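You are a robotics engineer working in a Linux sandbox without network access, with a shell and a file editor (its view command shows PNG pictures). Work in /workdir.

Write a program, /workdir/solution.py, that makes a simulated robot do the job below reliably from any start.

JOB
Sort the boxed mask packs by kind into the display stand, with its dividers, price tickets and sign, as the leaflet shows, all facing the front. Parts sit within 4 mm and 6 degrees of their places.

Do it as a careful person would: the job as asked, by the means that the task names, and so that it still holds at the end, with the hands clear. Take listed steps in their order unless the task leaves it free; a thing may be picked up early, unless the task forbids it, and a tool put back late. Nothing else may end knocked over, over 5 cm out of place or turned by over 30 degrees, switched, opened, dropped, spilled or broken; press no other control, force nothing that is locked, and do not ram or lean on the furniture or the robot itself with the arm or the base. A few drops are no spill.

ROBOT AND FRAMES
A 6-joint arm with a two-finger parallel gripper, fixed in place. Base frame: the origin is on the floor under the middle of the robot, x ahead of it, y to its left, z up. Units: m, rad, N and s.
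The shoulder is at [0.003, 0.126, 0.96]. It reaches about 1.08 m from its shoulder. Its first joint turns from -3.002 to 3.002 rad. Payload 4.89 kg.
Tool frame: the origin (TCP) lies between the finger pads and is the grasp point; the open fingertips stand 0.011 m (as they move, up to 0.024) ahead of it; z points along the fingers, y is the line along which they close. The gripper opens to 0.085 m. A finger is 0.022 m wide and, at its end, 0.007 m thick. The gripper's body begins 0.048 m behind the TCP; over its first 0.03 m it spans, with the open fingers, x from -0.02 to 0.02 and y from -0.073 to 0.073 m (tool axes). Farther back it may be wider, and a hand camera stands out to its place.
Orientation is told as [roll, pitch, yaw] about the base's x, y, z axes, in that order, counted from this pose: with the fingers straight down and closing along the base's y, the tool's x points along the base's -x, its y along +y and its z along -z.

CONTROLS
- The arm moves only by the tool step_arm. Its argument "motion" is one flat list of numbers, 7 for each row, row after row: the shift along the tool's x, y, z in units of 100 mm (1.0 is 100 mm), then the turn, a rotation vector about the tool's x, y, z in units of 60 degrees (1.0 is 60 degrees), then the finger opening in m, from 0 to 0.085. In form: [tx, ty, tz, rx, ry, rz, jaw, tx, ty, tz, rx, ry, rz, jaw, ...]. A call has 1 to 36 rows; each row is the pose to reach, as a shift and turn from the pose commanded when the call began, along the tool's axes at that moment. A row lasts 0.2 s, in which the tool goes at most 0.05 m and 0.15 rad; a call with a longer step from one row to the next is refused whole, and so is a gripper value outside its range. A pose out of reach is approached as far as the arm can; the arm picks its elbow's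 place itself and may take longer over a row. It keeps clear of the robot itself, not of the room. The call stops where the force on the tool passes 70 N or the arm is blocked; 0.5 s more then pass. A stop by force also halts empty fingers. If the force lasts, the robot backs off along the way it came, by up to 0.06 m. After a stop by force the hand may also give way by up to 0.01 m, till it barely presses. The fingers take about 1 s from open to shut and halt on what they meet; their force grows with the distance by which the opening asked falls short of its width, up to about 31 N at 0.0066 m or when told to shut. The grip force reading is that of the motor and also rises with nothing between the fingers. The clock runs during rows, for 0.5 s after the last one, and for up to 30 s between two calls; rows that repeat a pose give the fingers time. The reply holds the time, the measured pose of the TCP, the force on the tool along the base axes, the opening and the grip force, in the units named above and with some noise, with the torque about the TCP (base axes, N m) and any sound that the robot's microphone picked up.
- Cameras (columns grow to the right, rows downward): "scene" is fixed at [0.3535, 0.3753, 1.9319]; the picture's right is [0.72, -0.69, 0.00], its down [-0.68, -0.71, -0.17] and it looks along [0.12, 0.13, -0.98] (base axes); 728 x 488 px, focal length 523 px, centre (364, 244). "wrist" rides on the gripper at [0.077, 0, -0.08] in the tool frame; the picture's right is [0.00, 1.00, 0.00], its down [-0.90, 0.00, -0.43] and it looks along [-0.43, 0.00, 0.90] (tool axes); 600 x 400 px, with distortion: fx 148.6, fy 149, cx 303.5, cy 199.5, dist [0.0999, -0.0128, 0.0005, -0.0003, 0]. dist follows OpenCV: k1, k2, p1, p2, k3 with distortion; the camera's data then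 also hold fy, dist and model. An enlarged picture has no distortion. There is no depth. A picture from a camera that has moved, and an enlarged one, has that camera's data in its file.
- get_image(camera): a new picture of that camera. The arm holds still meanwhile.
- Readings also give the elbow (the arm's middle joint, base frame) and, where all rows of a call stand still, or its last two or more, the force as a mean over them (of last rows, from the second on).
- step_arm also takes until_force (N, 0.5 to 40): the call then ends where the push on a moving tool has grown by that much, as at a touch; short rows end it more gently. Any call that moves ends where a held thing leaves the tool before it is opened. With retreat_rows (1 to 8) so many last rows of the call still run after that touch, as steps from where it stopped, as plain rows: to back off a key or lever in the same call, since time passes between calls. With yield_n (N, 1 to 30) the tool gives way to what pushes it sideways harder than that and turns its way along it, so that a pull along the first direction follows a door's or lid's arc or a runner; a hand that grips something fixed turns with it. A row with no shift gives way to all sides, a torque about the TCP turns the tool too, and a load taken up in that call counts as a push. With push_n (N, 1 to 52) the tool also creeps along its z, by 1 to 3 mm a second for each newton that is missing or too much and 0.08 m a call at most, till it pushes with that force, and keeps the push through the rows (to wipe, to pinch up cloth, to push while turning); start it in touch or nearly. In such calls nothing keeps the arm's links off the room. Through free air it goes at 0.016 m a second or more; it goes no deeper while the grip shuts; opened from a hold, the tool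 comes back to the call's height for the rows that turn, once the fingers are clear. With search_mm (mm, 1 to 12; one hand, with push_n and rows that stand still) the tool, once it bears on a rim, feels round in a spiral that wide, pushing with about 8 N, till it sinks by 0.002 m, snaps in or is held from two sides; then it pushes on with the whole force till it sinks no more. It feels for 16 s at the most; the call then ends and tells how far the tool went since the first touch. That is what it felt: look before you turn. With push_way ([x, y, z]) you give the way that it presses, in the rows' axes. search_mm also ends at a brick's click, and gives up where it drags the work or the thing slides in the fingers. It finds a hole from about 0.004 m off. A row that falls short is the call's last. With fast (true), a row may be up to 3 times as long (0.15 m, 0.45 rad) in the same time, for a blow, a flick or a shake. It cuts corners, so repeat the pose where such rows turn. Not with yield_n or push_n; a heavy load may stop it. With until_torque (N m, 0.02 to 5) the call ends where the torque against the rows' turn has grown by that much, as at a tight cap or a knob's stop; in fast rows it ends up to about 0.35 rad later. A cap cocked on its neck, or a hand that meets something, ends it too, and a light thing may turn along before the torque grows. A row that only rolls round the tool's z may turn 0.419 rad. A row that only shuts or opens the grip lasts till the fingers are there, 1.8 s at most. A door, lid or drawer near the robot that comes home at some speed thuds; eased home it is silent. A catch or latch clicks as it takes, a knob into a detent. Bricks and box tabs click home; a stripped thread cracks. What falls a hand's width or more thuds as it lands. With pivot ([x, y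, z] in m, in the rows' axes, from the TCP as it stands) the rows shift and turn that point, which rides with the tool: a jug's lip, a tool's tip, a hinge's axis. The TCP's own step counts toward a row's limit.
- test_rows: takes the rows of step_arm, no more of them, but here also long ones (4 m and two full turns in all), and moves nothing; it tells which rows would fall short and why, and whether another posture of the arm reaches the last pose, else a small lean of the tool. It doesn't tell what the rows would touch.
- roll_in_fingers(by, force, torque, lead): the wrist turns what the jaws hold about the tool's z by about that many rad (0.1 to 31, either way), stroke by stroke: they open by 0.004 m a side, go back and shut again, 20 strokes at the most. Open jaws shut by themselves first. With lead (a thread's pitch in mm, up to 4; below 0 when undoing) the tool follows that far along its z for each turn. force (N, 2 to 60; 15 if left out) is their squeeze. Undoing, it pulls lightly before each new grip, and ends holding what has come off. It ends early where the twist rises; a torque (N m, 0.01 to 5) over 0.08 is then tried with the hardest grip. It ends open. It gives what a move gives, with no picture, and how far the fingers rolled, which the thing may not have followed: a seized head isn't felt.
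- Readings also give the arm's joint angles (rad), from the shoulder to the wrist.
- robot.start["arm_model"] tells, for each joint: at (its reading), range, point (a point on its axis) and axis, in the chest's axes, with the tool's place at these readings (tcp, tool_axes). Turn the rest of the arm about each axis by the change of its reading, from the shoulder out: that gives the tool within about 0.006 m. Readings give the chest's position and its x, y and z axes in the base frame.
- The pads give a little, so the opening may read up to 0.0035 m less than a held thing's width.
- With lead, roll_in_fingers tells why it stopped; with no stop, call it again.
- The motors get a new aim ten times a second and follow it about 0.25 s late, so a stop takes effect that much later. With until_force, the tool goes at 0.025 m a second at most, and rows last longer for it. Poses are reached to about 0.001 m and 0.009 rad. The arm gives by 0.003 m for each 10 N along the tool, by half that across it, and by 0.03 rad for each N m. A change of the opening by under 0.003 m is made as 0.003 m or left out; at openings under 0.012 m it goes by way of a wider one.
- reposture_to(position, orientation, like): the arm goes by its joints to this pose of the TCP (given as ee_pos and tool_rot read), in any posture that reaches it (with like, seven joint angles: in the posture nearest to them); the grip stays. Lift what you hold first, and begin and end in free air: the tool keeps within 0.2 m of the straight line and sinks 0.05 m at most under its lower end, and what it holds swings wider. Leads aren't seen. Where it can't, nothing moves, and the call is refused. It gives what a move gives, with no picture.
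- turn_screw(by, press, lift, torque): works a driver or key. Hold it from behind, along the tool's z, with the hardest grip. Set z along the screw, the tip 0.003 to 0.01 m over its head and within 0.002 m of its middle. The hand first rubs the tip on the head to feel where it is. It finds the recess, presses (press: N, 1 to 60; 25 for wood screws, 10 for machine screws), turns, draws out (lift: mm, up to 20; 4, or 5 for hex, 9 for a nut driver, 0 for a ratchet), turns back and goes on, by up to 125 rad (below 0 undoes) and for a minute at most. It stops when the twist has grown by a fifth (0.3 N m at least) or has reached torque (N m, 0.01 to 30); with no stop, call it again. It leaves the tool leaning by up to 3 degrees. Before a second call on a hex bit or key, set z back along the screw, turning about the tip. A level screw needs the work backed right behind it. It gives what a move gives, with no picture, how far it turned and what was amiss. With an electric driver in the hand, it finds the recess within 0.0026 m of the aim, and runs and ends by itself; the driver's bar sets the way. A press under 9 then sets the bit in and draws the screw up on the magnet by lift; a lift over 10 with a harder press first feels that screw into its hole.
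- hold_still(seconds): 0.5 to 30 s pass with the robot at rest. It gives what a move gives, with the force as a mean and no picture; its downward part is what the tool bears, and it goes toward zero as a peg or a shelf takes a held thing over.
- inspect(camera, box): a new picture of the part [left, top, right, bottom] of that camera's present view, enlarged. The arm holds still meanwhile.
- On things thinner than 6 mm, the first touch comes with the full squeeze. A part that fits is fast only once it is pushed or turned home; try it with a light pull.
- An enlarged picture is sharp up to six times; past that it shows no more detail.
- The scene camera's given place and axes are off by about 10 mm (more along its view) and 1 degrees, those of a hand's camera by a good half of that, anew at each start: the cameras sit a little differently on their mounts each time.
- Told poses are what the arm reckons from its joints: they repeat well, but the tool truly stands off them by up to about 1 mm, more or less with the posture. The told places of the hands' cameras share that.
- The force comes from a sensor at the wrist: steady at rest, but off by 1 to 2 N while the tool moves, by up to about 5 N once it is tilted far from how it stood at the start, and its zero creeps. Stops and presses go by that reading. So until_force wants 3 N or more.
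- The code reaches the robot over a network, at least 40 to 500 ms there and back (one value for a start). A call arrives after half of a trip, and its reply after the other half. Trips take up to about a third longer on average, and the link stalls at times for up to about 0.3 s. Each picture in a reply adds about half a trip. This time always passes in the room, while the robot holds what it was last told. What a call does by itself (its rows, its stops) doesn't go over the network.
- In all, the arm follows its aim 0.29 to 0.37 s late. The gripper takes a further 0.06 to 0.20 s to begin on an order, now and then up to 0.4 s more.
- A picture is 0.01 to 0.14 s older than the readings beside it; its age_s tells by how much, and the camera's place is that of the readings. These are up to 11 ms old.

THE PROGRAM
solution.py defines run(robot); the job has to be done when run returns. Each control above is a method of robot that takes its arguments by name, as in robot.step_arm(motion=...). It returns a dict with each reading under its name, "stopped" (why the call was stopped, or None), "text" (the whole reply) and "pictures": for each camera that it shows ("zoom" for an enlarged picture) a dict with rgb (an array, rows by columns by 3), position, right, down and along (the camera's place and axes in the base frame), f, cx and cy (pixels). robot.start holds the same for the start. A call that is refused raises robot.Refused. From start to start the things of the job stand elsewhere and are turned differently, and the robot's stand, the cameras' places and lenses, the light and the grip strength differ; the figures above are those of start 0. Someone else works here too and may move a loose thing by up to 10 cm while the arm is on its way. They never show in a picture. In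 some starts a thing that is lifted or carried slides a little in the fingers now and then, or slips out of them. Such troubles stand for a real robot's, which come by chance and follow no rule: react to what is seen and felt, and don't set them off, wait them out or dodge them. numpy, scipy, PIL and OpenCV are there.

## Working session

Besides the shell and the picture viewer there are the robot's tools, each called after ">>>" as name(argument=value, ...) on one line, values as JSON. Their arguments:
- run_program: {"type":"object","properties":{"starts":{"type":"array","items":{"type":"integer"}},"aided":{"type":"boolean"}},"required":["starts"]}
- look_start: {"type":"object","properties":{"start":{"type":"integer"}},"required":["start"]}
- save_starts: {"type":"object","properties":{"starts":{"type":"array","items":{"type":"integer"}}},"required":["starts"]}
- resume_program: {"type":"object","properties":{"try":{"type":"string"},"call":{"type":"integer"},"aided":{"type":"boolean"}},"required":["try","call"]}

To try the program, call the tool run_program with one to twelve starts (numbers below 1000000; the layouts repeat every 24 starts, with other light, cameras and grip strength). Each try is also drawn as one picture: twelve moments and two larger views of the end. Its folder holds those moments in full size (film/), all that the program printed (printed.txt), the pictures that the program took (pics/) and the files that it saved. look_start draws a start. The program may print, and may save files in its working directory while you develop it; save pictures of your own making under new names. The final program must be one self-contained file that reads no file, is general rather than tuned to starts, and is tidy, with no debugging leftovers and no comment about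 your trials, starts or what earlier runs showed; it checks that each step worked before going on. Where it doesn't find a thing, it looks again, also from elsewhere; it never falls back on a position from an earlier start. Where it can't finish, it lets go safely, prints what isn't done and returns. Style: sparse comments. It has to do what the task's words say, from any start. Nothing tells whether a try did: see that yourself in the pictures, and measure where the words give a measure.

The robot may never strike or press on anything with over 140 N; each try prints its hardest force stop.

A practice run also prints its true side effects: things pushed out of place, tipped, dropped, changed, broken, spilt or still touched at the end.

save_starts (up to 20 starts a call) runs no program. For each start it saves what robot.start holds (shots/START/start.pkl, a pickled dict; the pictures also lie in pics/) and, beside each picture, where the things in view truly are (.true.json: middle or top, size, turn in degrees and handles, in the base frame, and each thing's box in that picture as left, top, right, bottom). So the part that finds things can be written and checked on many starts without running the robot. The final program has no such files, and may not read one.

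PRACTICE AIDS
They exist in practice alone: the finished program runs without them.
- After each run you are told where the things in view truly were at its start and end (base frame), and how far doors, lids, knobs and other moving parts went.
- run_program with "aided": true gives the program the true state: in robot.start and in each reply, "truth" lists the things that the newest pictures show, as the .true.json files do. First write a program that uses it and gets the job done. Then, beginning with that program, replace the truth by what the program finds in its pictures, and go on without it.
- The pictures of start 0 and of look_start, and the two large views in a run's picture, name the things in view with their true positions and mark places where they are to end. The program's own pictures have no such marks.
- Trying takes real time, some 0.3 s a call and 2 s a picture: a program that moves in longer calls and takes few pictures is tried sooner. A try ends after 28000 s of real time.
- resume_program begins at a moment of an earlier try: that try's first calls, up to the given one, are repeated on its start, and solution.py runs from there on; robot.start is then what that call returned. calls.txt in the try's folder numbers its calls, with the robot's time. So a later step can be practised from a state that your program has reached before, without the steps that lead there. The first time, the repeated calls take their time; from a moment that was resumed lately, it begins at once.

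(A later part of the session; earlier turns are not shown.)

```bash
cd /workdir && cat dev/p4_job.py
```

```text
# The job

APPROACH, RELEASE = 12, 8
# Stopped less than this above its seat, a part is inside its socket and sinks home when let go.
DROP = 0.018
NOWHERE = pose((0, 0, -1))
EITHER_WAY = np.eye(4), UPSIDE_DOWN


def padded(points, margin):
    return np.concatenate([points + margin * np.array(d) for d in ((1, 1, 0), (1, -1, 0), (-1, 1, 0), (-1, -1, 0))])


def upright(T):
    return T[2, 2] > 0.997


def held_width(part):
    """In mm. A ticket is held by its ends, since the packs stand too close behind its slot."""
    return round(2 * part.shape.corners[:, 0 if part.shape is TICKET else 1].max() / MM)


def ticket_grasps():
    """Fingertip poses on a ticket's ends: from its top, aslant with one corner of the pads, or on its face."""
    headings = (90 * DEG, -90 * DEG)
    for depth, heading, tilt in itertools.product((25, 22, 19), headings, (0, 0.22, 0.3, -0.22)):
        yield spot(0, 0, 43) @ pose(turn=(tilt, 0, 0)) @ spot(0, 0, -depth, heading)
    for tilt, z, side, heading in itertools.product((0.45, 0.6, 0.75, 0.9, 1.1), (26.5, 28.5), (1, -1), headings):
        corner = spot(0, side * 9 * np.sin(2 * tilt), z - 9 * np.cos(2 * tilt))
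        yield corner @ pose(turn=(side * tilt, 0, 0)) @ spot(0, -side * 11, 0, heading)
    faces = [(22, 0), (22, 0.14), (22, 0.27), (31, 0), (39, 0)]
    for (z, lean), side, heading in itertools.product(faces, (1, -1), headings):
        face = spot(0, -side * (2.5 + 11 * abs(lean)), z)
        yield face @ pose(turn=(side * np.pi / 2 + lean, 0, 0)) @ spot(yaw=heading)


def grasps(part):
    """Tool poses in the part's frame, the handiest first: held over its middle, a part that slides stays upright."""
    tilts = sorted(np.arange(-7, 8) * 0.15, key=abs)
    if part.shape is TICKET:
        tips = [way @ tip for tip in ticket_grasps() for way in EITHER_WAY]
    elif part.shape is DIVIDER:
        tips = [spot(x, 0, 83 + x / 2) @ pose(turn=(0, tilt, 0)) @ spot(z=-19) for x in (-4, -17) for tilt in tilts]
    else:
        options = [(tilt, side, aside) for tilt, side, aside in itertools.product(tilts, (1, -1), (0, 0.5, 1))
                   if aside >= (abs(tilt) - 0.62) / 0.3 or aside == 1]
        options.sort(key=lambda o: abs(o[0]) + 0.35 * (o[0] * o[1] > 0) + 0.8 * o[2])
        top, width = part.shape.corners.max(0)[[2, 0]] / MM
        tips = [spot(0.9 * width * aside * np.sin(tilt), 0, top - 12) @ pose(turn=(0, tilt, 0))
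                @ spot(0, 0, -19, np.arccos(side)) for tilt, side, aside in options]
    return [tip @ DOWN @ pose((0, 0, -fingertip(held_width(part) * MM))) for tip in tips]


def landings(part, holder):
    """The heights and leans at which a part may stand after a fall into its socket, with the sweep for fitting it."""
    if part.shape is TICKET:
        loose = [(height, 0, (6, 2, 3, 14, 20, 0)) for height in (0, 0.006)]
        return loose + [(0, lean, (3, 1, 0.5, 2, 0, 0)) for lean in (-11, 0, 11)]
    if part.shape is PACK and holder.shape is RACK:
        return [(0, 0, (35, 4, 2, 2, 2, 0))]
    return [(height, 0, (5, 2, 7, 6, 4, 0)) for height in ((0, 0.014, 0.028) if holder.shape is STAND else (0,))]


class Job:
    def __init__(self, robot):
        self.stand, self.rack = Thing("stand", STAND, "stand"), Thing("rack", RACK, "rack")
        self.robot, self.arm, self.mount = robot, Arm(robot, self.stand), np.eye(4)
        self.trays = [Thing("tray", TRAY, "wood") for _ in range(2)]
        self.holders = [self.stand, self.rack, *self.trays]
        self.dividers = [Thing("divider", DIVIDER, "divider", self.rack, spot(x, 0, 7)) for x in (-120, 0, 120)]
        self.tickets = [Thing("ticket", TICKET, "any", self.rack, spot(x, -38, 7)) for x in (-135, -45, 45, 135)]
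        self.sign = Thing("sign", SIGN, "sign", self.rack, spot(0, 38, 9))
        self.packs = [Thing("pack", PACK, "any", tray, spot(0, 43 * slot, 4))
                      for tray in self.trays for slot in np.arange(-2.5, 3)]
        self.parts = [*self.dividers, *self.packs, *self.tickets, self.sign]
        self.things = [self.arm.hand, *self.holders, *self.parts]
        self.slots = {part: (part.parent, part.local) for part in self.parts}
        self.rests, self.missing, self.gripped = {}, {}, None
        self.just_found, self.seats, self.done = set(), {}, set()

    def group(self, holder):
        return [holder] + [part for part in self.parts if part.parent is holder]

    def of_kind(self, kind, shape=PACK):
        return [part for part in self.parts if part.paint == kind and part.shape is shape]

    def obstacles(self, *but):
        return np.concatenate([apply(t.T, t.shape.points) for t in self.holders + self.parts if t not in but])

    def ground(self, part, place):
        return Ground([thing for thing in self.holders + self.parts if thing is not part], place)

    def outline(self):
        """Corners of the fingers and of what they hold, in the tool's frame."""
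        hand = self.arm.hand
        return apply(inv(hand.T), np.concatenate([thing.corners for thing in self.group(hand)]))

    def holds(self, part):
        return abs(self.arm.width / MM - held_width(part)) < 1.6

    def lose(self, part):
        self.missing[part] = level(part.T @ pose(part.shape.middle))
        part.parent, part.local = None, NOWHERE

    def feel(self, poses, **stops):
        """Moves; tells whether the last pose was reached, and checks that the load is still there."""
        arrived = self.arm.move(poses, **stops)
        for part in self.group(self.arm.hand)[1:]:
            if not self.holds(part):
                self.lose(part)
                raise Trouble(f"a {part.name} slipped out of the fingers")
        return arrived

    def go(self, poses, **stops):
        if not self.feel(poses, **stops):
            raise Trouble("the arm was stopped on its way")

    def above(self, T):
        """The tool's pose at flying height over this one."""
        self.arm.top = max(CLEAR, *[part.corners[:, 2].max() + 0.02 for part in self.group(self.stand)])
        return self.arm.shaft(T, self.outline())[-1]

    def fly(self, goal):
        self.above(goal)
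        self.go(self.arm.flight(goal, self.outline()))

    def rise(self):
        self.above(self.arm.hand.T)
        self.go(self.arm.shaft(self.arm.hand.T, self.outline())[1:])

    def step_aside(self, x, y):
        self.fly(self.above(self.arm.roomy(pose(self.stand.T[:3, :3] @ (x, y, 0)) @ self.above(self.arm.hand.T))))

    def park(self, place, side):
        """Swings the arm to one side of a place on the table."""
        bearing = np.arctan2(place[1], place[0]) + side * 60 * DEG
        self.fly(self.arm.roomy(spot(420 * np.cos(bearing), 420 * np.sin(bearing), 1080, bearing) @ DOWN))

    def view_from(self, frame, x, y, z, heading):
        """Puts the camera at a place in this frame, with the fingers down."""
        T = self.arm.roomy(frame @ spot(x, y, z, heading * DEG) @ DOWN @ pose(-CAMERA[:3, 3]))
        self.fly(self.above(self.arm.leaned(T, (T @ CAMERA)[:3, 3])))

    def look(self, points):
        return View(self.arm.picture(points), self.things, self.mount)

    def look_at(self, holder, margin):
        return self.look(padded(np.concatenate([thing.corners for thing in self.group(holder)]), margin))

    # Finding things

    def find_from_above(self, side):
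        camera = camera_pose(self.robot.start["pictures"]["scene"])
        aim = camera[:3, 3] + camera[:3, 2] * (TABLE - camera[2, 3]) / camera[2, 2]
        self.park(aim, side)
        view = View(self.robot.get_image(camera="scene")["pictures"]["scene"], self.holders + self.parts)
        places = list(wood_spots(view, aim))
        middle = np.mean(places, 0)
        misfits = []
        for holder, place, radius in zip(self.holders, [middle, middle, *places], (0.25, 0.3, 0.11, 0.11)):
            holder.T = pose(place, (0, 0, np.arctan2(middle[1], middle[0]) - 90 * DEG))
            misfits.append(sweep_colours(view, self.group(holder), radius, 42 * DEG))
        dbg("scene", np.round(misfits, 2))
        return max(misfits)

    def survey(self):
        """Looks closely at every holder, and finds from that how the hand's camera sits; gives a view of each."""
        left, right = sorted(self.trays, key=lambda tray: (inv(self.stand.T) @ tray.T)[0, 3])
        stations = [(right, 0, -200, 400, 90), (self.stand, 130, -40, 400, 180), (self.stand, 0, -140, 380, 90),
                    (self.rack, 0, -170, 340, 90), (self.stand, -130, -40, 400, 0), (left, 0, -200, 400, 90)]
        sightings, views = [], {}
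        for holder, *station in stations:
            self.view_from(holder.T, *station)
            group = self.group(holder)
            if holder not in views:
                sweep_colours(self.look_at(holder, 0.05), group, 0.13, 18 * DEG)
                self.view_from(holder.T, *station)
            views[holder] = view = self.look_at(holder, 0.01)
            sweep_colours(view, group, 0.024, 6 * DEG)
            align([view], group, (8, 8, 6 if sightings else 22, 0, 0, 2), (10, 10, 10, 1.5, 1.5, 3))
            if align([view], group, (3, 3, 3, 0, 0, 0.5), (10, 10, 10, 1.5, 1.5, 3)) < 0.7:
                raise Trouble(f"the {holder.name} can't be made out")
            sightings.append(sighting(view, group))
            holder.T = level(holder.T)
            self.mount, error = calibrate(sightings)
        dbg("mount", np.round(twist(self.mount) * 1000, 1), "error", np.round(error, 2))
        if max(error) > 0.9:
            raise Trouble("the pictures of the holders disagree")
        return views

    def find_holders(self):
        for side, allowed in ((-1, 0.34), (1, 0.34), (-1.3, 0.4), (1.3, 0.4), (-1, 1), (1, 1)):
            try:
                if self.find_from_above(side) < allowed:
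                    return self.survey()
            except (Trouble, self.robot.Refused) as trouble:
                print(trouble)
                self.mount = np.eye(4)
        raise Trouble("the stand, the rack and the trays can't all be found")

    def read_parts(self, views):
        """Tells the kind of each pack and ticket, and which way each pack faces."""
        for view in views.values():
            view.things = self.holders + self.parts
        for part in self.parts:
            part.colour = base_colour(views[part.parent], part)
        name_kinds(self.packs)
        name_kinds(self.tickets)
        for ticket in self.tickets:
            # The print pales a ticket's front; its back has the colour of its packs.
            ticket.colour = (ticket.colour + np.median([pack.colour for pack in self.of_kind(ticket.paint)], 0)) / 2
        contrasts = [title_contrast(views[pack.parent], pack) for pack in self.packs]
        dbg([(pack.paint, round(float(c), 1)) for pack, c in zip(self.packs, contrasts)])
        for pack, contrast in zip(self.packs, contrasts):
            if contrast < 1.7:
                pack.local = pack.local @ spot(yaw=np.pi)
        dbg([ticket.paint for ticket in self.tickets])

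    def stays(self, holder, views):
        """Whether the holder still stands about where it stood; corrects its pose."""
        before = holder.T = level(holder.T)
        if align(views, self.group(holder), (4, 4, 0, 0, 0, 1), (4, 4, 1, 0.2, 0.2, 1)) > 0.55:
            return True
        holder.T = before
        return False

    def track(self, holder, views):
        """Makes sure of a holder's pose; if it isn't there, looks for it and ends the present step."""
        if self.stays(holder, views) or holder in self.just_found:
            return
        for station in ((0, -160, 420, 90), (0, -160, 400, 90), (130, -40, 420, 180), (-130, -40, 420, 0)):
            self.view_from(holder.T, *station)
            holder.T = level(holder.T)
            sweep_colours(self.look_at(holder, 0.09), self.group(holder), 0.13, 36 * DEG)
            view = self.look_at(holder, 0.01)
            align([view], self.group(holder), (8, 8, 0, 0, 0, 2), (10, 10, 1, 0.2, 0.2, 3))
            if self.stays(holder, [view]):
                self.just_found.add(holder)
                raise Moved(f"the {holder.name} had to be looked for")
        raise Trouble(f"the {holder.name} can't be found")

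    def match(self, part, views, sweep, slack, about_foot=False):
        """Fits a part's pose to the pictures; gives the share of its outline that shows, or 0 for a wrong colour."""
        share = align(views, [part], sweep, slack, pose(part.shape.middle * (not about_foot)))
        alike = max(likeness(base_colour(view, part), part.colour, (1.2, 0.5, 0.5)) for view in views)
        dbg("   colour", part.name, part.paint, round(float(alike), 2)) if share > 0.6 else None
        return share if alike > 0.4 else 0.0

    def find_part(self, part, seat, radius):
        """Looks for a part that is not where it should be: in its seat, where it last stood, or lying about."""
        near, views = self.missing[part][:3, 3], []
        frame = pose(near, (0, 0, yaw_of(self.stand.T)))
        for x, y, heading in ((0.9, 0, 180), (-0.9, 0, 0), (0, -1, 90)):
            self.view_from(frame, x * radius / MM, y * radius / MM, 260 + radius / MM, heading)
            views.append(self.look(padded(np.array([near, near + (0, 0, part.shape.corners[:, 2].max())]), radius)))
        for view in views:
            view.things = self.holders + self.parts
        found = [(0.0, None, NOWHERE)]
        for holder, place in ((self.stand, seat), self.rests.get(part, self.slots[part])):
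            if holder is None or norm((holder.T @ place)[:2, 3] - near[:2]) > 0.1:
                continue
            self.track(holder, views)
            for height, lean, sweep in landings(part, holder):
                part.parent, part.local = holder, raised(place @ pose(turn=(lean * DEG, 0, 0)), height)
                share = self.match(part, views, sweep, np.maximum(sweep, 1), about_foot=True)
                found.append((share + 0.05 - height, holder, part.local))
        part.parent, part.local = None, NOWHERE
        if max(share for share, *_ in found) < 0.9:
            ground = self.ground(part, near)
            standing = standing_poses(views, part, ground, self.missing[part])
            for part.local in standing + lying_poses(views, part, ground, frame, radius)[:15]:
                self.match(part, views, (4, 4, 4, 10, 10, 10), (5, 5, 5, 12, 12, 12))
                share = self.match(part, views, (1, 1, 1, 2, 2, 2), (3, 3, 3, 5, 5, 5))
                rise = ground.rise(apply(part.T, part.shape.points))
                if share > 0.82:
                    found.append((share - 5 * abs(rise), None, ground.settled(part)))
        share, part.parent, part.local = max(found, key=lambda entry: entry[0])
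        dbg("   found", round(share, 2), part.parent and part.parent.name, np.round(twist(inv(self.rack.T) @ part.T @ pose(part.shape.middle)) / np.repeat((MM, DEG), 3)), ftr(terr(part)))
        report_lost(part, near)
        if share < (0.86 if part.shape is TICKET else 0.68):
< truncated lines 284-352 >
...e:
                    return *places[index], options[option]
            targets = [a for a in range(len(goals) + 1, len(places)) if any(link(a, b) is not None for b in targets)]
        return None

    # Handling

    def confirm(self, part, view):
        """Makes sure, just before it is taken, of how a part stands or lies."""
        before, standing = part.local, abs(part.T[2, 2]) > 0.9
        sweep = (3, 1.5, 0, 3, 0, 0) if standing else (3, 0, 3, 0, 3, 0)
        if align([view], [part], sweep, (2, 1, 0.3, 2, 0.3, 1) if standing else (2, 0.5, 2, 1, 2, 1)) < 0.55:
            part.local = before
            if part not in self.just_found:
                self.lose(part)
                raise Trouble(f"a {part.name} is not where it was")
        if not standing:
            part.T = self.ground(part, part.T[:3, 3]).settled(part)
        if part.shape is TICKET and read_ticket([view], part):
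            raise Trouble("a ticket is the other way round")

    def pick(self, part, grasp):
        arm, holder = self.arm, part.parent
        self.rests[part] = holder, part.local
        opening = self.opening(part, holder)
        fingers = finger_shape(opening).corners
        top = max(thing.corners[:, 2].max() for thing in self.group(holder or self.rack) + [part]) + 0.015
        top = max(top, CLEAR) if self.missing else top
        arm.jaw = opening * MM
        self.fly(arm.shaft(part.T @ grasp, fingers, top)[-1])
        view = self.look_at(holder, 0) if holder else self.look(padded(part.corners, 0.04))
        if holder:
            self.track(holder, [view])
        if part.shape in (PACK, TICKET):
            self.confirm(part, view)
        self.just_found.clear()
        target = (level(part.T, part.T[2, 3]) if part.shape is PACK and upright(part.T) else part.T) @ grasp
        if not self.feel(arm.shaft(target, fingers, top)[::-1], until_force=8):
            self.lose(part)
            raise Trouble(f"the fingers met something on the way to a {part.name}")
        if abs(grasp[1, 2]) > 0.95:
            self.feel([raised(target, -0.008)], stride=0.002, until_force=4)
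        # No more than a light squeeze, to spare the packs.
        arm.set_jaw(max(held_width(part) - 4.5, 0) * MM)
        dbg("grip", arm.width)
        if not self.holds(part):
            arm.set_jaw(opening * MM)
            self.lose(part)
            raise Trouble(f"the fingers missed a {part.name}")
        off = twist(inv(arm.hand.T) @ part.T @ grasp) * (1, 0, 1, 0, 1, 0)
        part.parent, part.local = arm.hand, pose(off[:3], off[3:]) @ inv(grasp)
        self.gripped = self.look(padded(part.corners, 0.008)) if part.shape is TICKET else None, part.local
        self.rise()

    def check_hold(self, part, goal):
        """Finds how a part has slid in the fingers, and brings it over its goal."""
        first, held = self.gripped
        if part.shape in (TICKET, SIGN):
            self.fly(self.above(goal @ inv(part.local)))
            # A slide shows in a ticket's print; where that is out of sight, it is felt as the part is lowered.
            if part.shape is TICKET and upright(goal) and apply(inv(held), CAMERA[:3, 3])[1] < -0.04:
                view = self.look(padded(apply(part.T, np.r_[TICKET.corners, TICKET.corners - (0, 0, 0.015)]), 0.008))
                slide, agreement = print_slide(first, view, held)
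                dbg("   print slide", np.round(twist(slide) / np.repeat((MM, DEG), 3), 1), round(agreement, 2), ftr(terr(part)))
                if agreement > 0.8:
                    part.local = slide @ held
            return
        corners = np.r_[near_corners(part), near_corners(part) - (0, 0, 0.02)]
        corners = np.r_[apply(held, corners), apply(part.local, corners)]
        asides = ((0.03, -0.12), (-0.02, -0.06))
        for margin, detour in ((0.018, ()), (0.018, asides), (0.05, asides)):
            views = []
            for x, y in (*detour, (0, 0)):
                T = pose(self.stand.T[:3, :3] @ (x, y, 0)) @ self.above(goal @ inv(part.local))
                self.fly(self.above(self.arm.roomy(T)))
                views.append(self.look(padded(apply(self.arm.hand.T, corners), margin)))
            for view in views:
                view.T = views[-1].T
            slide, score = gauge_slide(views, part, held)
            off = twist(inv(held) @ slide @ held @ pose(part.shape.middle)) - np.r_[part.shape.middle, 0, 0, 0]
            dbg("gauge" if detour else "glance", np.round(off[[2, 4]] / (-MM, DEG), 1), round(score, 1), ftr(terr(part)))
            moved = abs(off[2]) > 3.2 * MM or abs(off[4]) > 1.3 * DEG
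            # One background is enough to show that nothing has changed, but not to measure a slide.
            if score > (0.9 if detour else 2.5) and (detour or not moved):
                part.local = slide @ held if moved else held
                return

    def rim(self, part, goal, margin):
        """The height of the highest thing within a margin round the foot of a part that is lowered to this pose."""
        corners, points = apply(goal, part.shape.corners), self.obstacles(part)
        foot = apply(inv(level(goal)), corners[corners[:, 2] < corners[:, 2].min() + 0.01])
        near = np.abs(apply(inv(level(goal)), points)[:, :2]) < np.abs(foot[:, :2]).max(0) + margin
        return points[near.all(1), 2].max(initial=corners[:, 2].min())

    def feel_for_slot(self, part, goal, mouth):
        """Lowers a ticket at one place after another across its slot; tells whether it went in."""
        for y in (0, 1.2, -1.2, 2.4, -2.4):
            shaft = self.arm.shaft(goal @ spot(0, y) @ inv(part.local), self.outline(), part.corners[:, 2].min())
            arrived = self.feel(shaft[::-1], stride=0.003, until_force=10)
            height = part.corners[:, 2].min() - mouth
            dbg("   probe", y, round(1000 * height, 1), ftr(terr(part)))
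            if arrived or height < -0.004:
                return True
            if height > 0.002:
                # It has met the rim early, so it has slid in the fingers.
                part.T = raised(part.T, -height)
            self.go([raised(self.arm.hand.T, 0.004)])
        return False

    def lower(self, part, goal):
        """Lowers a held part, feeling its way; tells whether it is far enough down to be let go."""
        arm, mouth = self.arm, self.rim(part, goal, 0.007)
        flat = mouth < apply(goal, part.shape.corners)[:, 2].min() + 0.003
        end = raised(goal, -0.012 * flat) @ inv(part.local)
        shaft = arm.shaft(end, self.outline(), self.rim(part, goal, (0.025, 0.007)) + 0.025)[::-1]
        self.go(arm.shaft(shaft[0], self.outline())[::-1])
        if part.shape is TICKET and not flat:
            return self.feel_for_slot(part, goal, mouth)
        inside = arm.shaft(end, self.outline(), mouth - 0.012)[::-1]
        # So light a push that a corner that catches can't turn the part in the fingers.
        self.feel([T for T in shaft if T[2, 3] > inside[0][2, 3]] + inside[:1], stride=0.003, until_force=4)
        dbg("   mouth", round(1000 * (part.corners[:, 2].min() - mouth)))
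        if len(inside) > 1 and part.corners[:, 2].min() < mouth - 0.006:
            self.feel(inside, stride=0.004, until_force=8 if part.shape is PACK else 12)
        dbg("seated", np.round(twist(inv(goal) @ part.T) / np.repeat((MM, DEG), 3), 1), ftr(terr(part)))
        leaning = part is self.sign and not upright(goal)
        return flat or part.T[2, 3] - goal[2, 3] < (0.005 if leaning else DROP)

    def straighten_sign(self):
        """Pushes a sign that leans in the post's mouth upright with the front finger, so that it sinks home."""
        arm = self.arm
        tips = apply(arm.hand.T, [(0, 0, fingertip(arm.width))])[0]
        aim = apply(inv(self.stand.T), tips) * (1, 0, 1) + (0, 0.0795 + arm.width / 2, 0)
        aim = apply(self.stand.T, aim)
        self.feel([arm.leaned(pose(aim - tips) @ arm.hand.T, aim)], stride=0.003, until_force=5)
        arm.set_jaw(0.04)

    def play(self, part):
        """The sweep and the slack for fitting a part that has just been set down."""
        if part.parent is self.stand:
            return (4, 3, 4, 3, 0, 0), (4, 3, 3, 3, 2, 2)
        if not upright(part.T):
            return (6, 0, 8, 0, 6, 0), (5, 0, 5, 0, 5, 0)
        if part.shape is TICKET:
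            return (4, 2, 0, 4, 0, 0), (3, 1, 0, 3, 0, 1)
        return (20, 3, 3, 3, 2, 0), (20, 3, 3, 3, 2, 2)

    def put(self, part, holder, place, seat):
        arm = self.arm
        for x, y in ((0, 0), (0, 0), (0, 1.5), (0, -1.5), (2.5, 0), (-2.5, 0)):
            self.check_hold(part, holder.T @ place)
            turned = abs(twist(part.local @ inv(self.gripped[1]))[4])
            if part.shape is PACK and holder is not self.rack and turned > 11 * DEG:
                raise Trouble("a pack has turned too far in the fingers")
            try:
                self.track(holder, [self.look(padded((holder.T @ place)[None, :3, 3], 0.12))])
            except Moved:
                continue
            if self.lower(part, holder.T @ place @ spot(x, y)):
                break
        else:
            raise Trouble(f"a {part.name} won't go in")
        self.just_found.clear()
        arm.set_jaw(self.opening(part, holder) * MM)
        part.parent, part.local = self.rests[part] = holder, seat if holder is self.stand else place
        if holder is self.stand and not upright(place):
            self.straighten_sign()
        self.step_aside(*((0.06, 0) if part.shape is DIVIDER else (0, -0.06)))
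        view = self.look(padded(part.corners, 0.05))
        self.stays(holder, [view])
        share = self.match(part, [view], *self.play(part))
        if share < 0.55 or holder is self.stand and not self.seated(part, seat):
            self.lose(part)
            raise Trouble(f"a {part.name} is not where it was put")

    def put_aside(self, part, seat):
        """Sets a held part down on the rack, to be taken afresh."""
        place = spot(0, 0, 24.8) if part.shape is PACK else self.slots[part][1]
        ways = [place @ spot(yaw=yaw) for yaw in (0, np.pi)]
        way = min(ways, key=lambda way: abs(self.arm.roll(self.rack.T @ way @ inv(part.local))))
        self.put(part, self.rack, way, seat)

    def seated(self, part, seat):
        middle = pose(part.shape.middle)
        off = twist(inv(self.stand.T @ seat @ middle) @ part.T @ middle) / np.repeat((MM, DEG), 3)
        dbg("   off", np.round(off, 1)) if np.abs(off[:3]).max() < 50 else None
        return (np.abs(off) < (4, 4, 5, 6, 6, 6)).all()

    def transfer(self, part, seat):
        """Works on a part until it is seen on its seat; tells whether it is."""
        radii, searches, troubles = (0.12, 0.16, 0.24), 0, []
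        for _ in range(24):
            try:
                if part.parent is self.arm.hand:
                    self.put_aside(part, seat)
                elif part in self.missing:
                    if searches == len(radii):
                        break
                    searches += 1
                    self.find_part(part, seat, radii[searches - 1])
                    searches = 0
                elif self.seated(part, seat):
                    part.parent, part.local = self.stand, seat
                    return True
                elif move := self.next_move(part, seat, 0) or self.next_move(part, seat, 3):
                    holder, place, grasp = move
                    dbg("===", part.name, part.paint, holder.name, np.round(place[:3, 3] * 1000), "grasp", np.round(grasp[:3, 2], 2), round(grasp[0, 0], 1))
                    self.pick(part, grasp)
                    self.put(part, holder, place, seat)
                else:
                    print(f"there is no way to take hold of a {part.name}")
                    break
            except (Trouble, self.robot.Refused) as trouble:
                print(trouble)
                troubles.append(str(trouble))
                if troubles.count(str(trouble)) > 3:
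                    break
        return False

    def steps(self):
        """The leaflet's steps, each a list of seats in the stand with the parts that may go there."""
        lanes = [((lane - 1.5) * LANE, kind) for lane, kind in enumerate(KINDS)]
        yield [(spot(x, 3, 8, 90 * DEG), self.dividers) for x in (-LANE, 0, LANE)]
        for x, kind in lanes:
            yield [(spot(x, y, floor), self.of_kind(kind)) for y, floor in POCKETS]
        yield [(spot(x, -81, 10), self.of_kind(kind, TICKET)) for x, kind in lanes]
        yield [(spot(0, 82, 164), [self.sign])]

    def let_go(self):
        """Stands what the fingers still hold on the table beside the stand, and lifts the hand clear."""
        arm = self.arm
        for part in self.group(arm.hand)[1:]:
            others = self.obstacles(part)[:, :2]
            places = [self.stand.T @ spot(x, y) for x in range(-400, 401, 50) for y in (-140, -110, 0)]
            place = max(places, key=lambda T: norm(others - T[:2, 3], axis=1).min())
            ways = [place @ spot(z=-5, yaw=yaw) @ inv(part.local) for yaw in (0, np.pi)]
            goal = min(ways, key=lambda T: abs(arm.roll(T)))
            self.fly(self.above(goal))
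            self.feel(arm.shaft(goal, self.outline())[::-1], until_force=5)
            arm.set_jaw((held_width(part) + APPROACH) * MM)
            self.lose(part)
        self.rise()

    def attempt(self, part):
        if self.transfer(part, self.seats[part]):
            self.done.add(part)
        for _ in range(3):
            try:
                return self.let_go()
            except (Trouble, self.robot.Refused) as trouble:
                print(trouble)
        raise Trouble("the hand can't be got clear")

    def fill(self, step):
        """Does one step; a part that could not be placed is tried again now that others are out of its way."""
        for seat, parts in step:
            parts = sorted((part for part in parts if part not in self.seats),
                           key=lambda part: (part.local[0, 0] > 0, -norm(part.T[:2, 3])))
            part = next((part for part in parts if self.next_move(part, seat, 0)), parts[0])
            self.seats[part] = seat
            self.attempt(part)
        before = None
        while before != self.done:
            before = set(self.done)
            for part in self.seats:
                if part not in self.done and (part not in self.missing or any(part in parts for _, parts in step)):
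                    self.attempt(part)


def run(robot):
    job = Job(robot)
    try:
        job.read_parts(job.find_holders())
        for step in job.steps():
            job.fill(step)
        job.park(job.stand.T[:3, 3], -1)
    except (Trouble, robot.Refused) as trouble:
        print(trouble)
    for part in job.parts:
        if part not in job.done:
            print("Not in its place:", part.name, part.paint if part.paint in KINDS else "")
```

View /workdir/runs/030_start218/film.png

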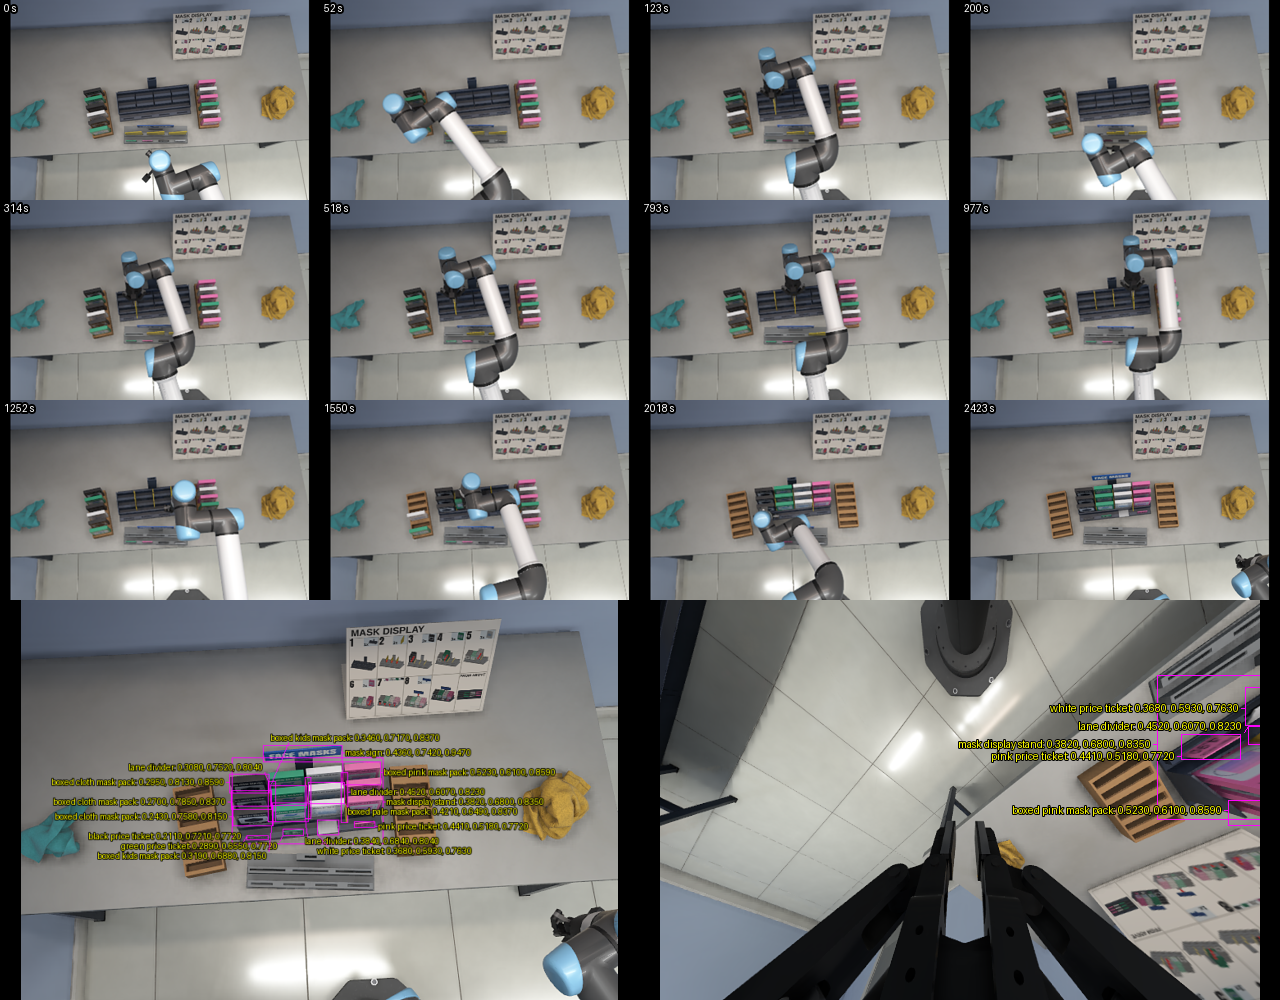

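```bash
cd /workdir && cat dev/calls.py dev/pics.py; ls runs/030_start218 | head; sed -n 1,110p runs/030_start218/calls.txt | cut -c1-200
```

```text
# calls.py RUN from to : shows calls
import sys
exec(open('/workdir/dev/ov.py').read().split("if __name__")[0])
a,b=int(sys.argv[2]),int(sys.argv[3])
for r in records(sys.argv[1]):
    if r[0]=='call' and a<=r[1]<=b:
        k=dict(r[3]); m=k.pop('motion',None); o=r[4]
        print(r[1],r[2],k,'rows',len(m)//7 if m else '',np.round(m[-7:],3) if m else '', 't',o.get('time_s'),o.get('ee_pos'),o.get('tool_rot'),'w',o.get('gripper_width'),o.get('gripper_force'),'F',o.get('contact_force'),o.get('torque'),'STOP',o.get('stopped'))
        if len(sys.argv)>4: print(o['text'])
# pics.py RUN_startN out cols scale calls... : the pictures of these calls (clean runs)
import sys,glob,cv2,numpy as np
d=f'/workdir/runs/{sys.argv[1]}'; calls=[int(l.split()[0]) for l in open(d+'/calls.txt') if 'inspect' in l]
f=sorted(glob.glob(d+'/pics/*_zoom.png'),key=lambda p:int(p.split('/')[-1].split('_')[0])); M=dict(zip(calls,f))
ims=[]
for c in sys.argv[5:]:
    im=cv2.resize(cv2.imread(M[int(c)]),None,fx=float(sys.argv[4]),fy=float(sys.argv[4]),interpolation=cv2.INTER_AREA); cv2.putText(im,c,(3,16),0,0.6,(0,0,255),2); ims.append(im)
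cols=int(sys.argv[3])
while len(ims)%cols: ims.append(ims[0]*0)
cv2.imwrite(sys.argv[2],np.vstack([np.hstack(ims[i:i+cols]) for i in range(0,len(ims),cols)]))
calls.txt
film
film.png
pics
printed.txt
solution.py
1 5.5 s step_arm
2 5.6 s get_image
3 15.6 s step_arm
4 15.8 s inspect
5 18.6 s step_arm
6 18.7 s inspect
7 25.6 s step_arm
8 25.7 s inspect
9 28.2 s step_arm
10 28.3 s inspect
11 34.4 s step_arm
12 34.5 s inspect
13 38.4 s step_arm
14 38.5 s inspect
15 41.0 s step_arm
16 41.2 s inspect
17 46.8 s step_arm
18 46.9 s inspect
19 52.4 s step_arm
20 52.6 s inspect
21 55.4 s step_arm
22 55.5 s inspect
23 62.8 s step_arm
24 62.9 s inspect
25 66.8 s step_arm
26 68.3 s step_arm
27 71.1 s step_arm
28 75.9 s step_arm
29 76.0 s inspect
30 77.9 s step_arm
31 78.0 s inspect
32 79.6 s step_arm
33 79.8 s inspect
34 81.4 s step_arm
35 81.5 s inspect
36 81.8 s inspect
37 84.3 s step_arm
38 88.5 s step_arm
39 93.0 s step_arm
40 95.8 s step_arm
41 95.9 s inspect
42 97.8 s step_arm
43 97.9 s inspect
44 99.6 s step_arm
45 99.7 s inspect
46 101.1 s step_arm
47 101.2 s inspect
48 101.5 s inspect
49 103.7 s step_arm
50 107.8 s step_arm
51 112.2 s step_arm
52 115.0 s step_arm
53 115.1 s inspect
54 117.0 s step_arm
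55 117.1 s inspect
56 118.5 s step_arm
57 118.6 s inspect
58 120.3 s step_arm
59 120.4 s inspect
60 120.7 s inspect
61 122.9 s step_arm
62 127.0 s step_arm
63 131.3 s step_arm
64 134.1 s step_arm
65 134.2 s inspect
66 136.3 s step_arm
67 136.5 s inspect
68 138.1 s step_arm
69 138.2 s inspect
70 139.8 s step_arm
71 140.0 s inspect
72 140.2 s inspect
73 142.6 s step_arm
74 146.7 s step_arm
75 149.3 s step_arm
76 151.8 s step_arm
77 152.0 s inspect
78 153.9 s step_arm
79 154.0 s inspect
80 155.6 s step_arm
81 155.9 s inspect
82 157.4 s step_arm
83 157.5 s inspect
84 157.8 s inspect
85 159.9 s step_arm
86 164.1 s step_arm
87 168.6 s step_arm
88 171.4 s step_arm
89 171.5 s inspect
90 173.4 s step_arm
91 173.6 s inspect
92 175.0 s step_arm
93 175.1 s inspect
94 176.8 s step_arm
95 176.9 s inspect
96 178.9 s step_arm
97 179.1 s inspect
98 180.5 s step_arm
99 180.6 s inspect
100 182.1 s step_arm
101 182.2 s inspect
102 182.4 s inspect
103 185.0 s step_arm
104 188.9 s step_arm
105 192.2 s step_arm
106 197.4 s step_arm
107 197.5 s inspect
108 199.6 s step_arm
109 199.7 s inspect
110 201.1 s step_arm
```

```bash
cd /workdir && cat dev/dbg.py; cat dev/x_move.py; ls dev
```

```text
# ---- debug hooks (not in the final program)
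import pickle as _pk, time as _time, traceback as _tb
_SH = dict(STAND=STAND, RACK=RACK, TRAY=TRAY, PACK=PACK, DIVIDER=DIVIDER, TICKET=TICKET, SIGN=SIGN, PALM=PALM)
_D = dict(n=0, job=None, f=None, t=open('dbg.txt', 'w'))
import builtins as _b
def dbg(*a): _b.print(*a, file=_D['t'], flush=True)
def print(*a):
    dbg(*a)
    if str(a[0]).startswith(('real', 'Not in', 'Trace')) or 'Error' in str(a[0]): _b.print(*a)
def _snap():
    j = _D['job']; nm = {id(v): k for k, v in _SH.items()}
    return [(t.name, nm.get(id(t.shape), round(j.arm.width / MM)), t.paint, j.things.index(t.parent) if t.parent else None, t.local.copy()) for t in j.things]
def _log(*rec):
    if _D['f'] is None: _D['f'] = open('log.pkl', 'wb')
    _pk.dump(rec, _D['f']); _D['f'].flush()
_vi = View.__init__
def _vinit(self, picture, things, mount=np.eye(4)):
    _vi(self, picture, things, mount); _D['n'] += 1; self.n = _D['n']
    _log('view', self.n, {k: v for k, v in picture.items() if k != 'rgb'}, cv2.imencode('.png', picture['rgb'])[1].tobytes(), mount, _snap())
View.__init__ = _vinit
_ji = Job.__init__
def _jinit(self, robot):
    _ji(self, robot); _D['job'] = self
Job.__init__ = _jinit
_TN = dict(stand='display stand', rack='rack', tray='tray', divider='divider', ticket='ticket', sign='mask sign', pack='pack')
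def terr(t, truth=None):
    truth = truth or _D.get('truth') or []
    c = (t.shape.corners.min(0) + t.shape.corners.max(0)) / 2; T = t.T; w = apply(T, c)
    cand = [x for x in truth if _TN[t.name] in x['name']]
    if not cand: return None
    x = min(cand, key=lambda x: norm(w - x['centre']))
    e = (x['centre'] - w) @ T[:3, :3] / MM
    if norm(e) > 30 and t.parent is not None and t.parent.name != 'hand': return None
    yaw = (x['yaw'] + (90 if t.name == 'divider' else 0) - yaw_of(T) / DEG + 180) % 360 - 180
    return np.r_[e, yaw, x['tilt'], np.arccos(min(T[2, 2], 1)) / DEG]
def ftr(e): return '' if e is None else ' TRUE-EST ' + ' '.join(f'{x:.1f}' for x in e[:4]) + f' tilt {e[4]:.0f}/{e[5]:.1f}'
def report_lost(part, near):
    j = _D['job']; cand = [x for x in _D.get('truth') or [] if _TN[part.name] in x['name']]
    cand = [x for x in cand if all(norm(np.array(x['centre']) - p.corners.mean(0)) > 0.012 for p in j.parts if p.name == part.name and p is not part)]
    for x in cand[:2]:
        dbg('LOST', x['name'], 'stand frame', np.round(apply(inv(j.stand.T), np.array(x['centre'])) * 1000), 'from drop', np.round((x['centre'] - near) @ j.stand.T[:3, :3] * 1000), 'yaw', round(x['yaw'] - yaw_of(j.stand.T) / DEG), 'tilt', x['tilt'])
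def _wrap(fn):
    def w(view, group, *a, **k):
        before, T0 = _snap(), group[0].T
        r = fn(view, group, *a, **k)
        idx = [_D['job'].things.index(t) for t in group]
        d = twist(inv(T0) @ group[0].T) / np.repeat((MM, DEG), 3)
        ns = [v.n for v in view] if isinstance(view, list) else [view.n]; view = view[-1] if isinstance(view, list) else view
        dbg(f'   [v{view.n} {fn.__name__} {group[0].name}{idx[0]} f={view.f:.0f}] {r:.2f} d=' + ' '.join(f'{x:.1f}' for x in d) + ftr(terr(group[0])))
        for n in ns: _log(fn.__name__, n, idx, a, k, r, before, _snap())
        return r
    return w
align = _wrap(align); sweep_colours = _wrap(sweep_colours)
class _Spy:
    def __init__(s, r): s._r = r; s.start = r.start; s.Refused = r.Refused; s.n = 0
    def __getattr__(s, name):
        def call(**k):
            o = getattr(s._r, name)(**k); s.n += 1; s.t = o.get('time_s', getattr(s, 't', 0))
            _D['truth'] = o.get('truth')
            extra = [l for l in o['text'].split('\n') if l.split(':')[0] not in ('time_s', 'ee_pos', 'tool_rot', 'contact_force', 'torque', 'gripper_width', 'gripper_force', 'joint angles', 'elbow', 'chest position', 'chest axes', "joints allow a turn about the tool's z of", 'mean force', 'stops so far')]
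            if name == 'step_arm' and (extra or o['stopped']): dbg(f'   <call {s.n} t={o["time_s"]} F={o["contact_force"]}', ' | '.join(extra)[:150])
            _log('call', s.n, name, k, {a: b for a, b in o.items() if a != 'pictures'})
            return o
        return call
_run = run
def run(robot):
    t0 = _time.time(); spy = _Spy(robot)
    try: _run(spy)
    except Exception: print(_tb.format_exc()[-300:])
    print(f'real {_time.time() - t0:.0f}s cpu {_time.process_time():.0f}s calls {spy.n} views {_D["n"]} robot time {spy.t}')

_an = Arm.note
def _note(self, reply):
    _an(self, reply); j = _D['job']
    for p in j.group(self.hand)[1:] if j else []:
        e = terr(p)
        if e is not None and norm(e[:3]) < 30 and (norm(e[:3]) > 3.5 or abs(e[4] - e[5]) > 1.5): dbg(f'   HELD t={reply["time_s"]} w={self.width} z={p.T[2,3]-TABLE:.3f}', ftr(e))
Arm.note = _note

_rng = np.random.default_rng(int(_time.time() * 1e6) % 1000003); _pick0, _put0 = Job.pick, Job.put
_when = set(_rng.choice(40, 3, replace=False)); _count = [0]
def _shift(job, holder):
    _count[0] += 1
    if _count[0] - 1 in _when and holder is not None:
        a, r, t = _rng.uniform(0, 6.28), _rng.uniform(0.01, 0.1), _rng.uniform(-15, 15)
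        d = r * np.array([np.cos(a), np.sin(a), 0])
        if d @ holder.T[:3, 3] > 0: d = -d
        holder.T = pose(d) @ holder.T @ spot(yaw=t * DEG); print(f"SHIFTED {holder.name} {1000 * r:.0f}mm {t:.0f}deg")
def _pick(self, part, grasp):
    _shift(self, part.parent); _pick0(self, part, grasp)
    if part is self.sign and not hasattr(self, '_slid'):
        self._slid = d = _rng.uniform(6, 14); part.local = part.local @ spot(z=d); self.gripped = None, part.local; print(f"SLID sign {d:.0f}")
def _put(self, part, holder, place, seat):
    _shift(self, holder); _put0(self, part, holder, place, seat)
Job.pick, Job.put = _pick, _put
_run2 = run
def run(robot):
    _run2(robot); raise RuntimeError('stress build')
build.sh
calls.py
carries.py
clean_020.py
clean_024.py
clean_027.py
clean_030.py
dbg.py
ed.py
ends.py
events.py
fdata.py
fitmodel.py
gdata.py
geo.py
gstat.py
gviews.py
held.py
layouts.pkl
moved.py
odd.py
old
outs.py
ov.py
p1_geo.py
p2_see.py
p3_arm.py
p4_job.py
pics.py
q.npy
short.py
slides.py
slips.py
t_apart.py
t_face.py
t_find.py
t_flat.py
t_gauge.py
t_hold.py
t_lying.py
t_paint.py
t_plan.py
t_prof.py
t_route.py
t_scene.py
t_sees.py
t_sign.py
t_why.py
tick.py
wob.py
x_drop.py
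x_grip.py
x_move.py
x_reach.py
```

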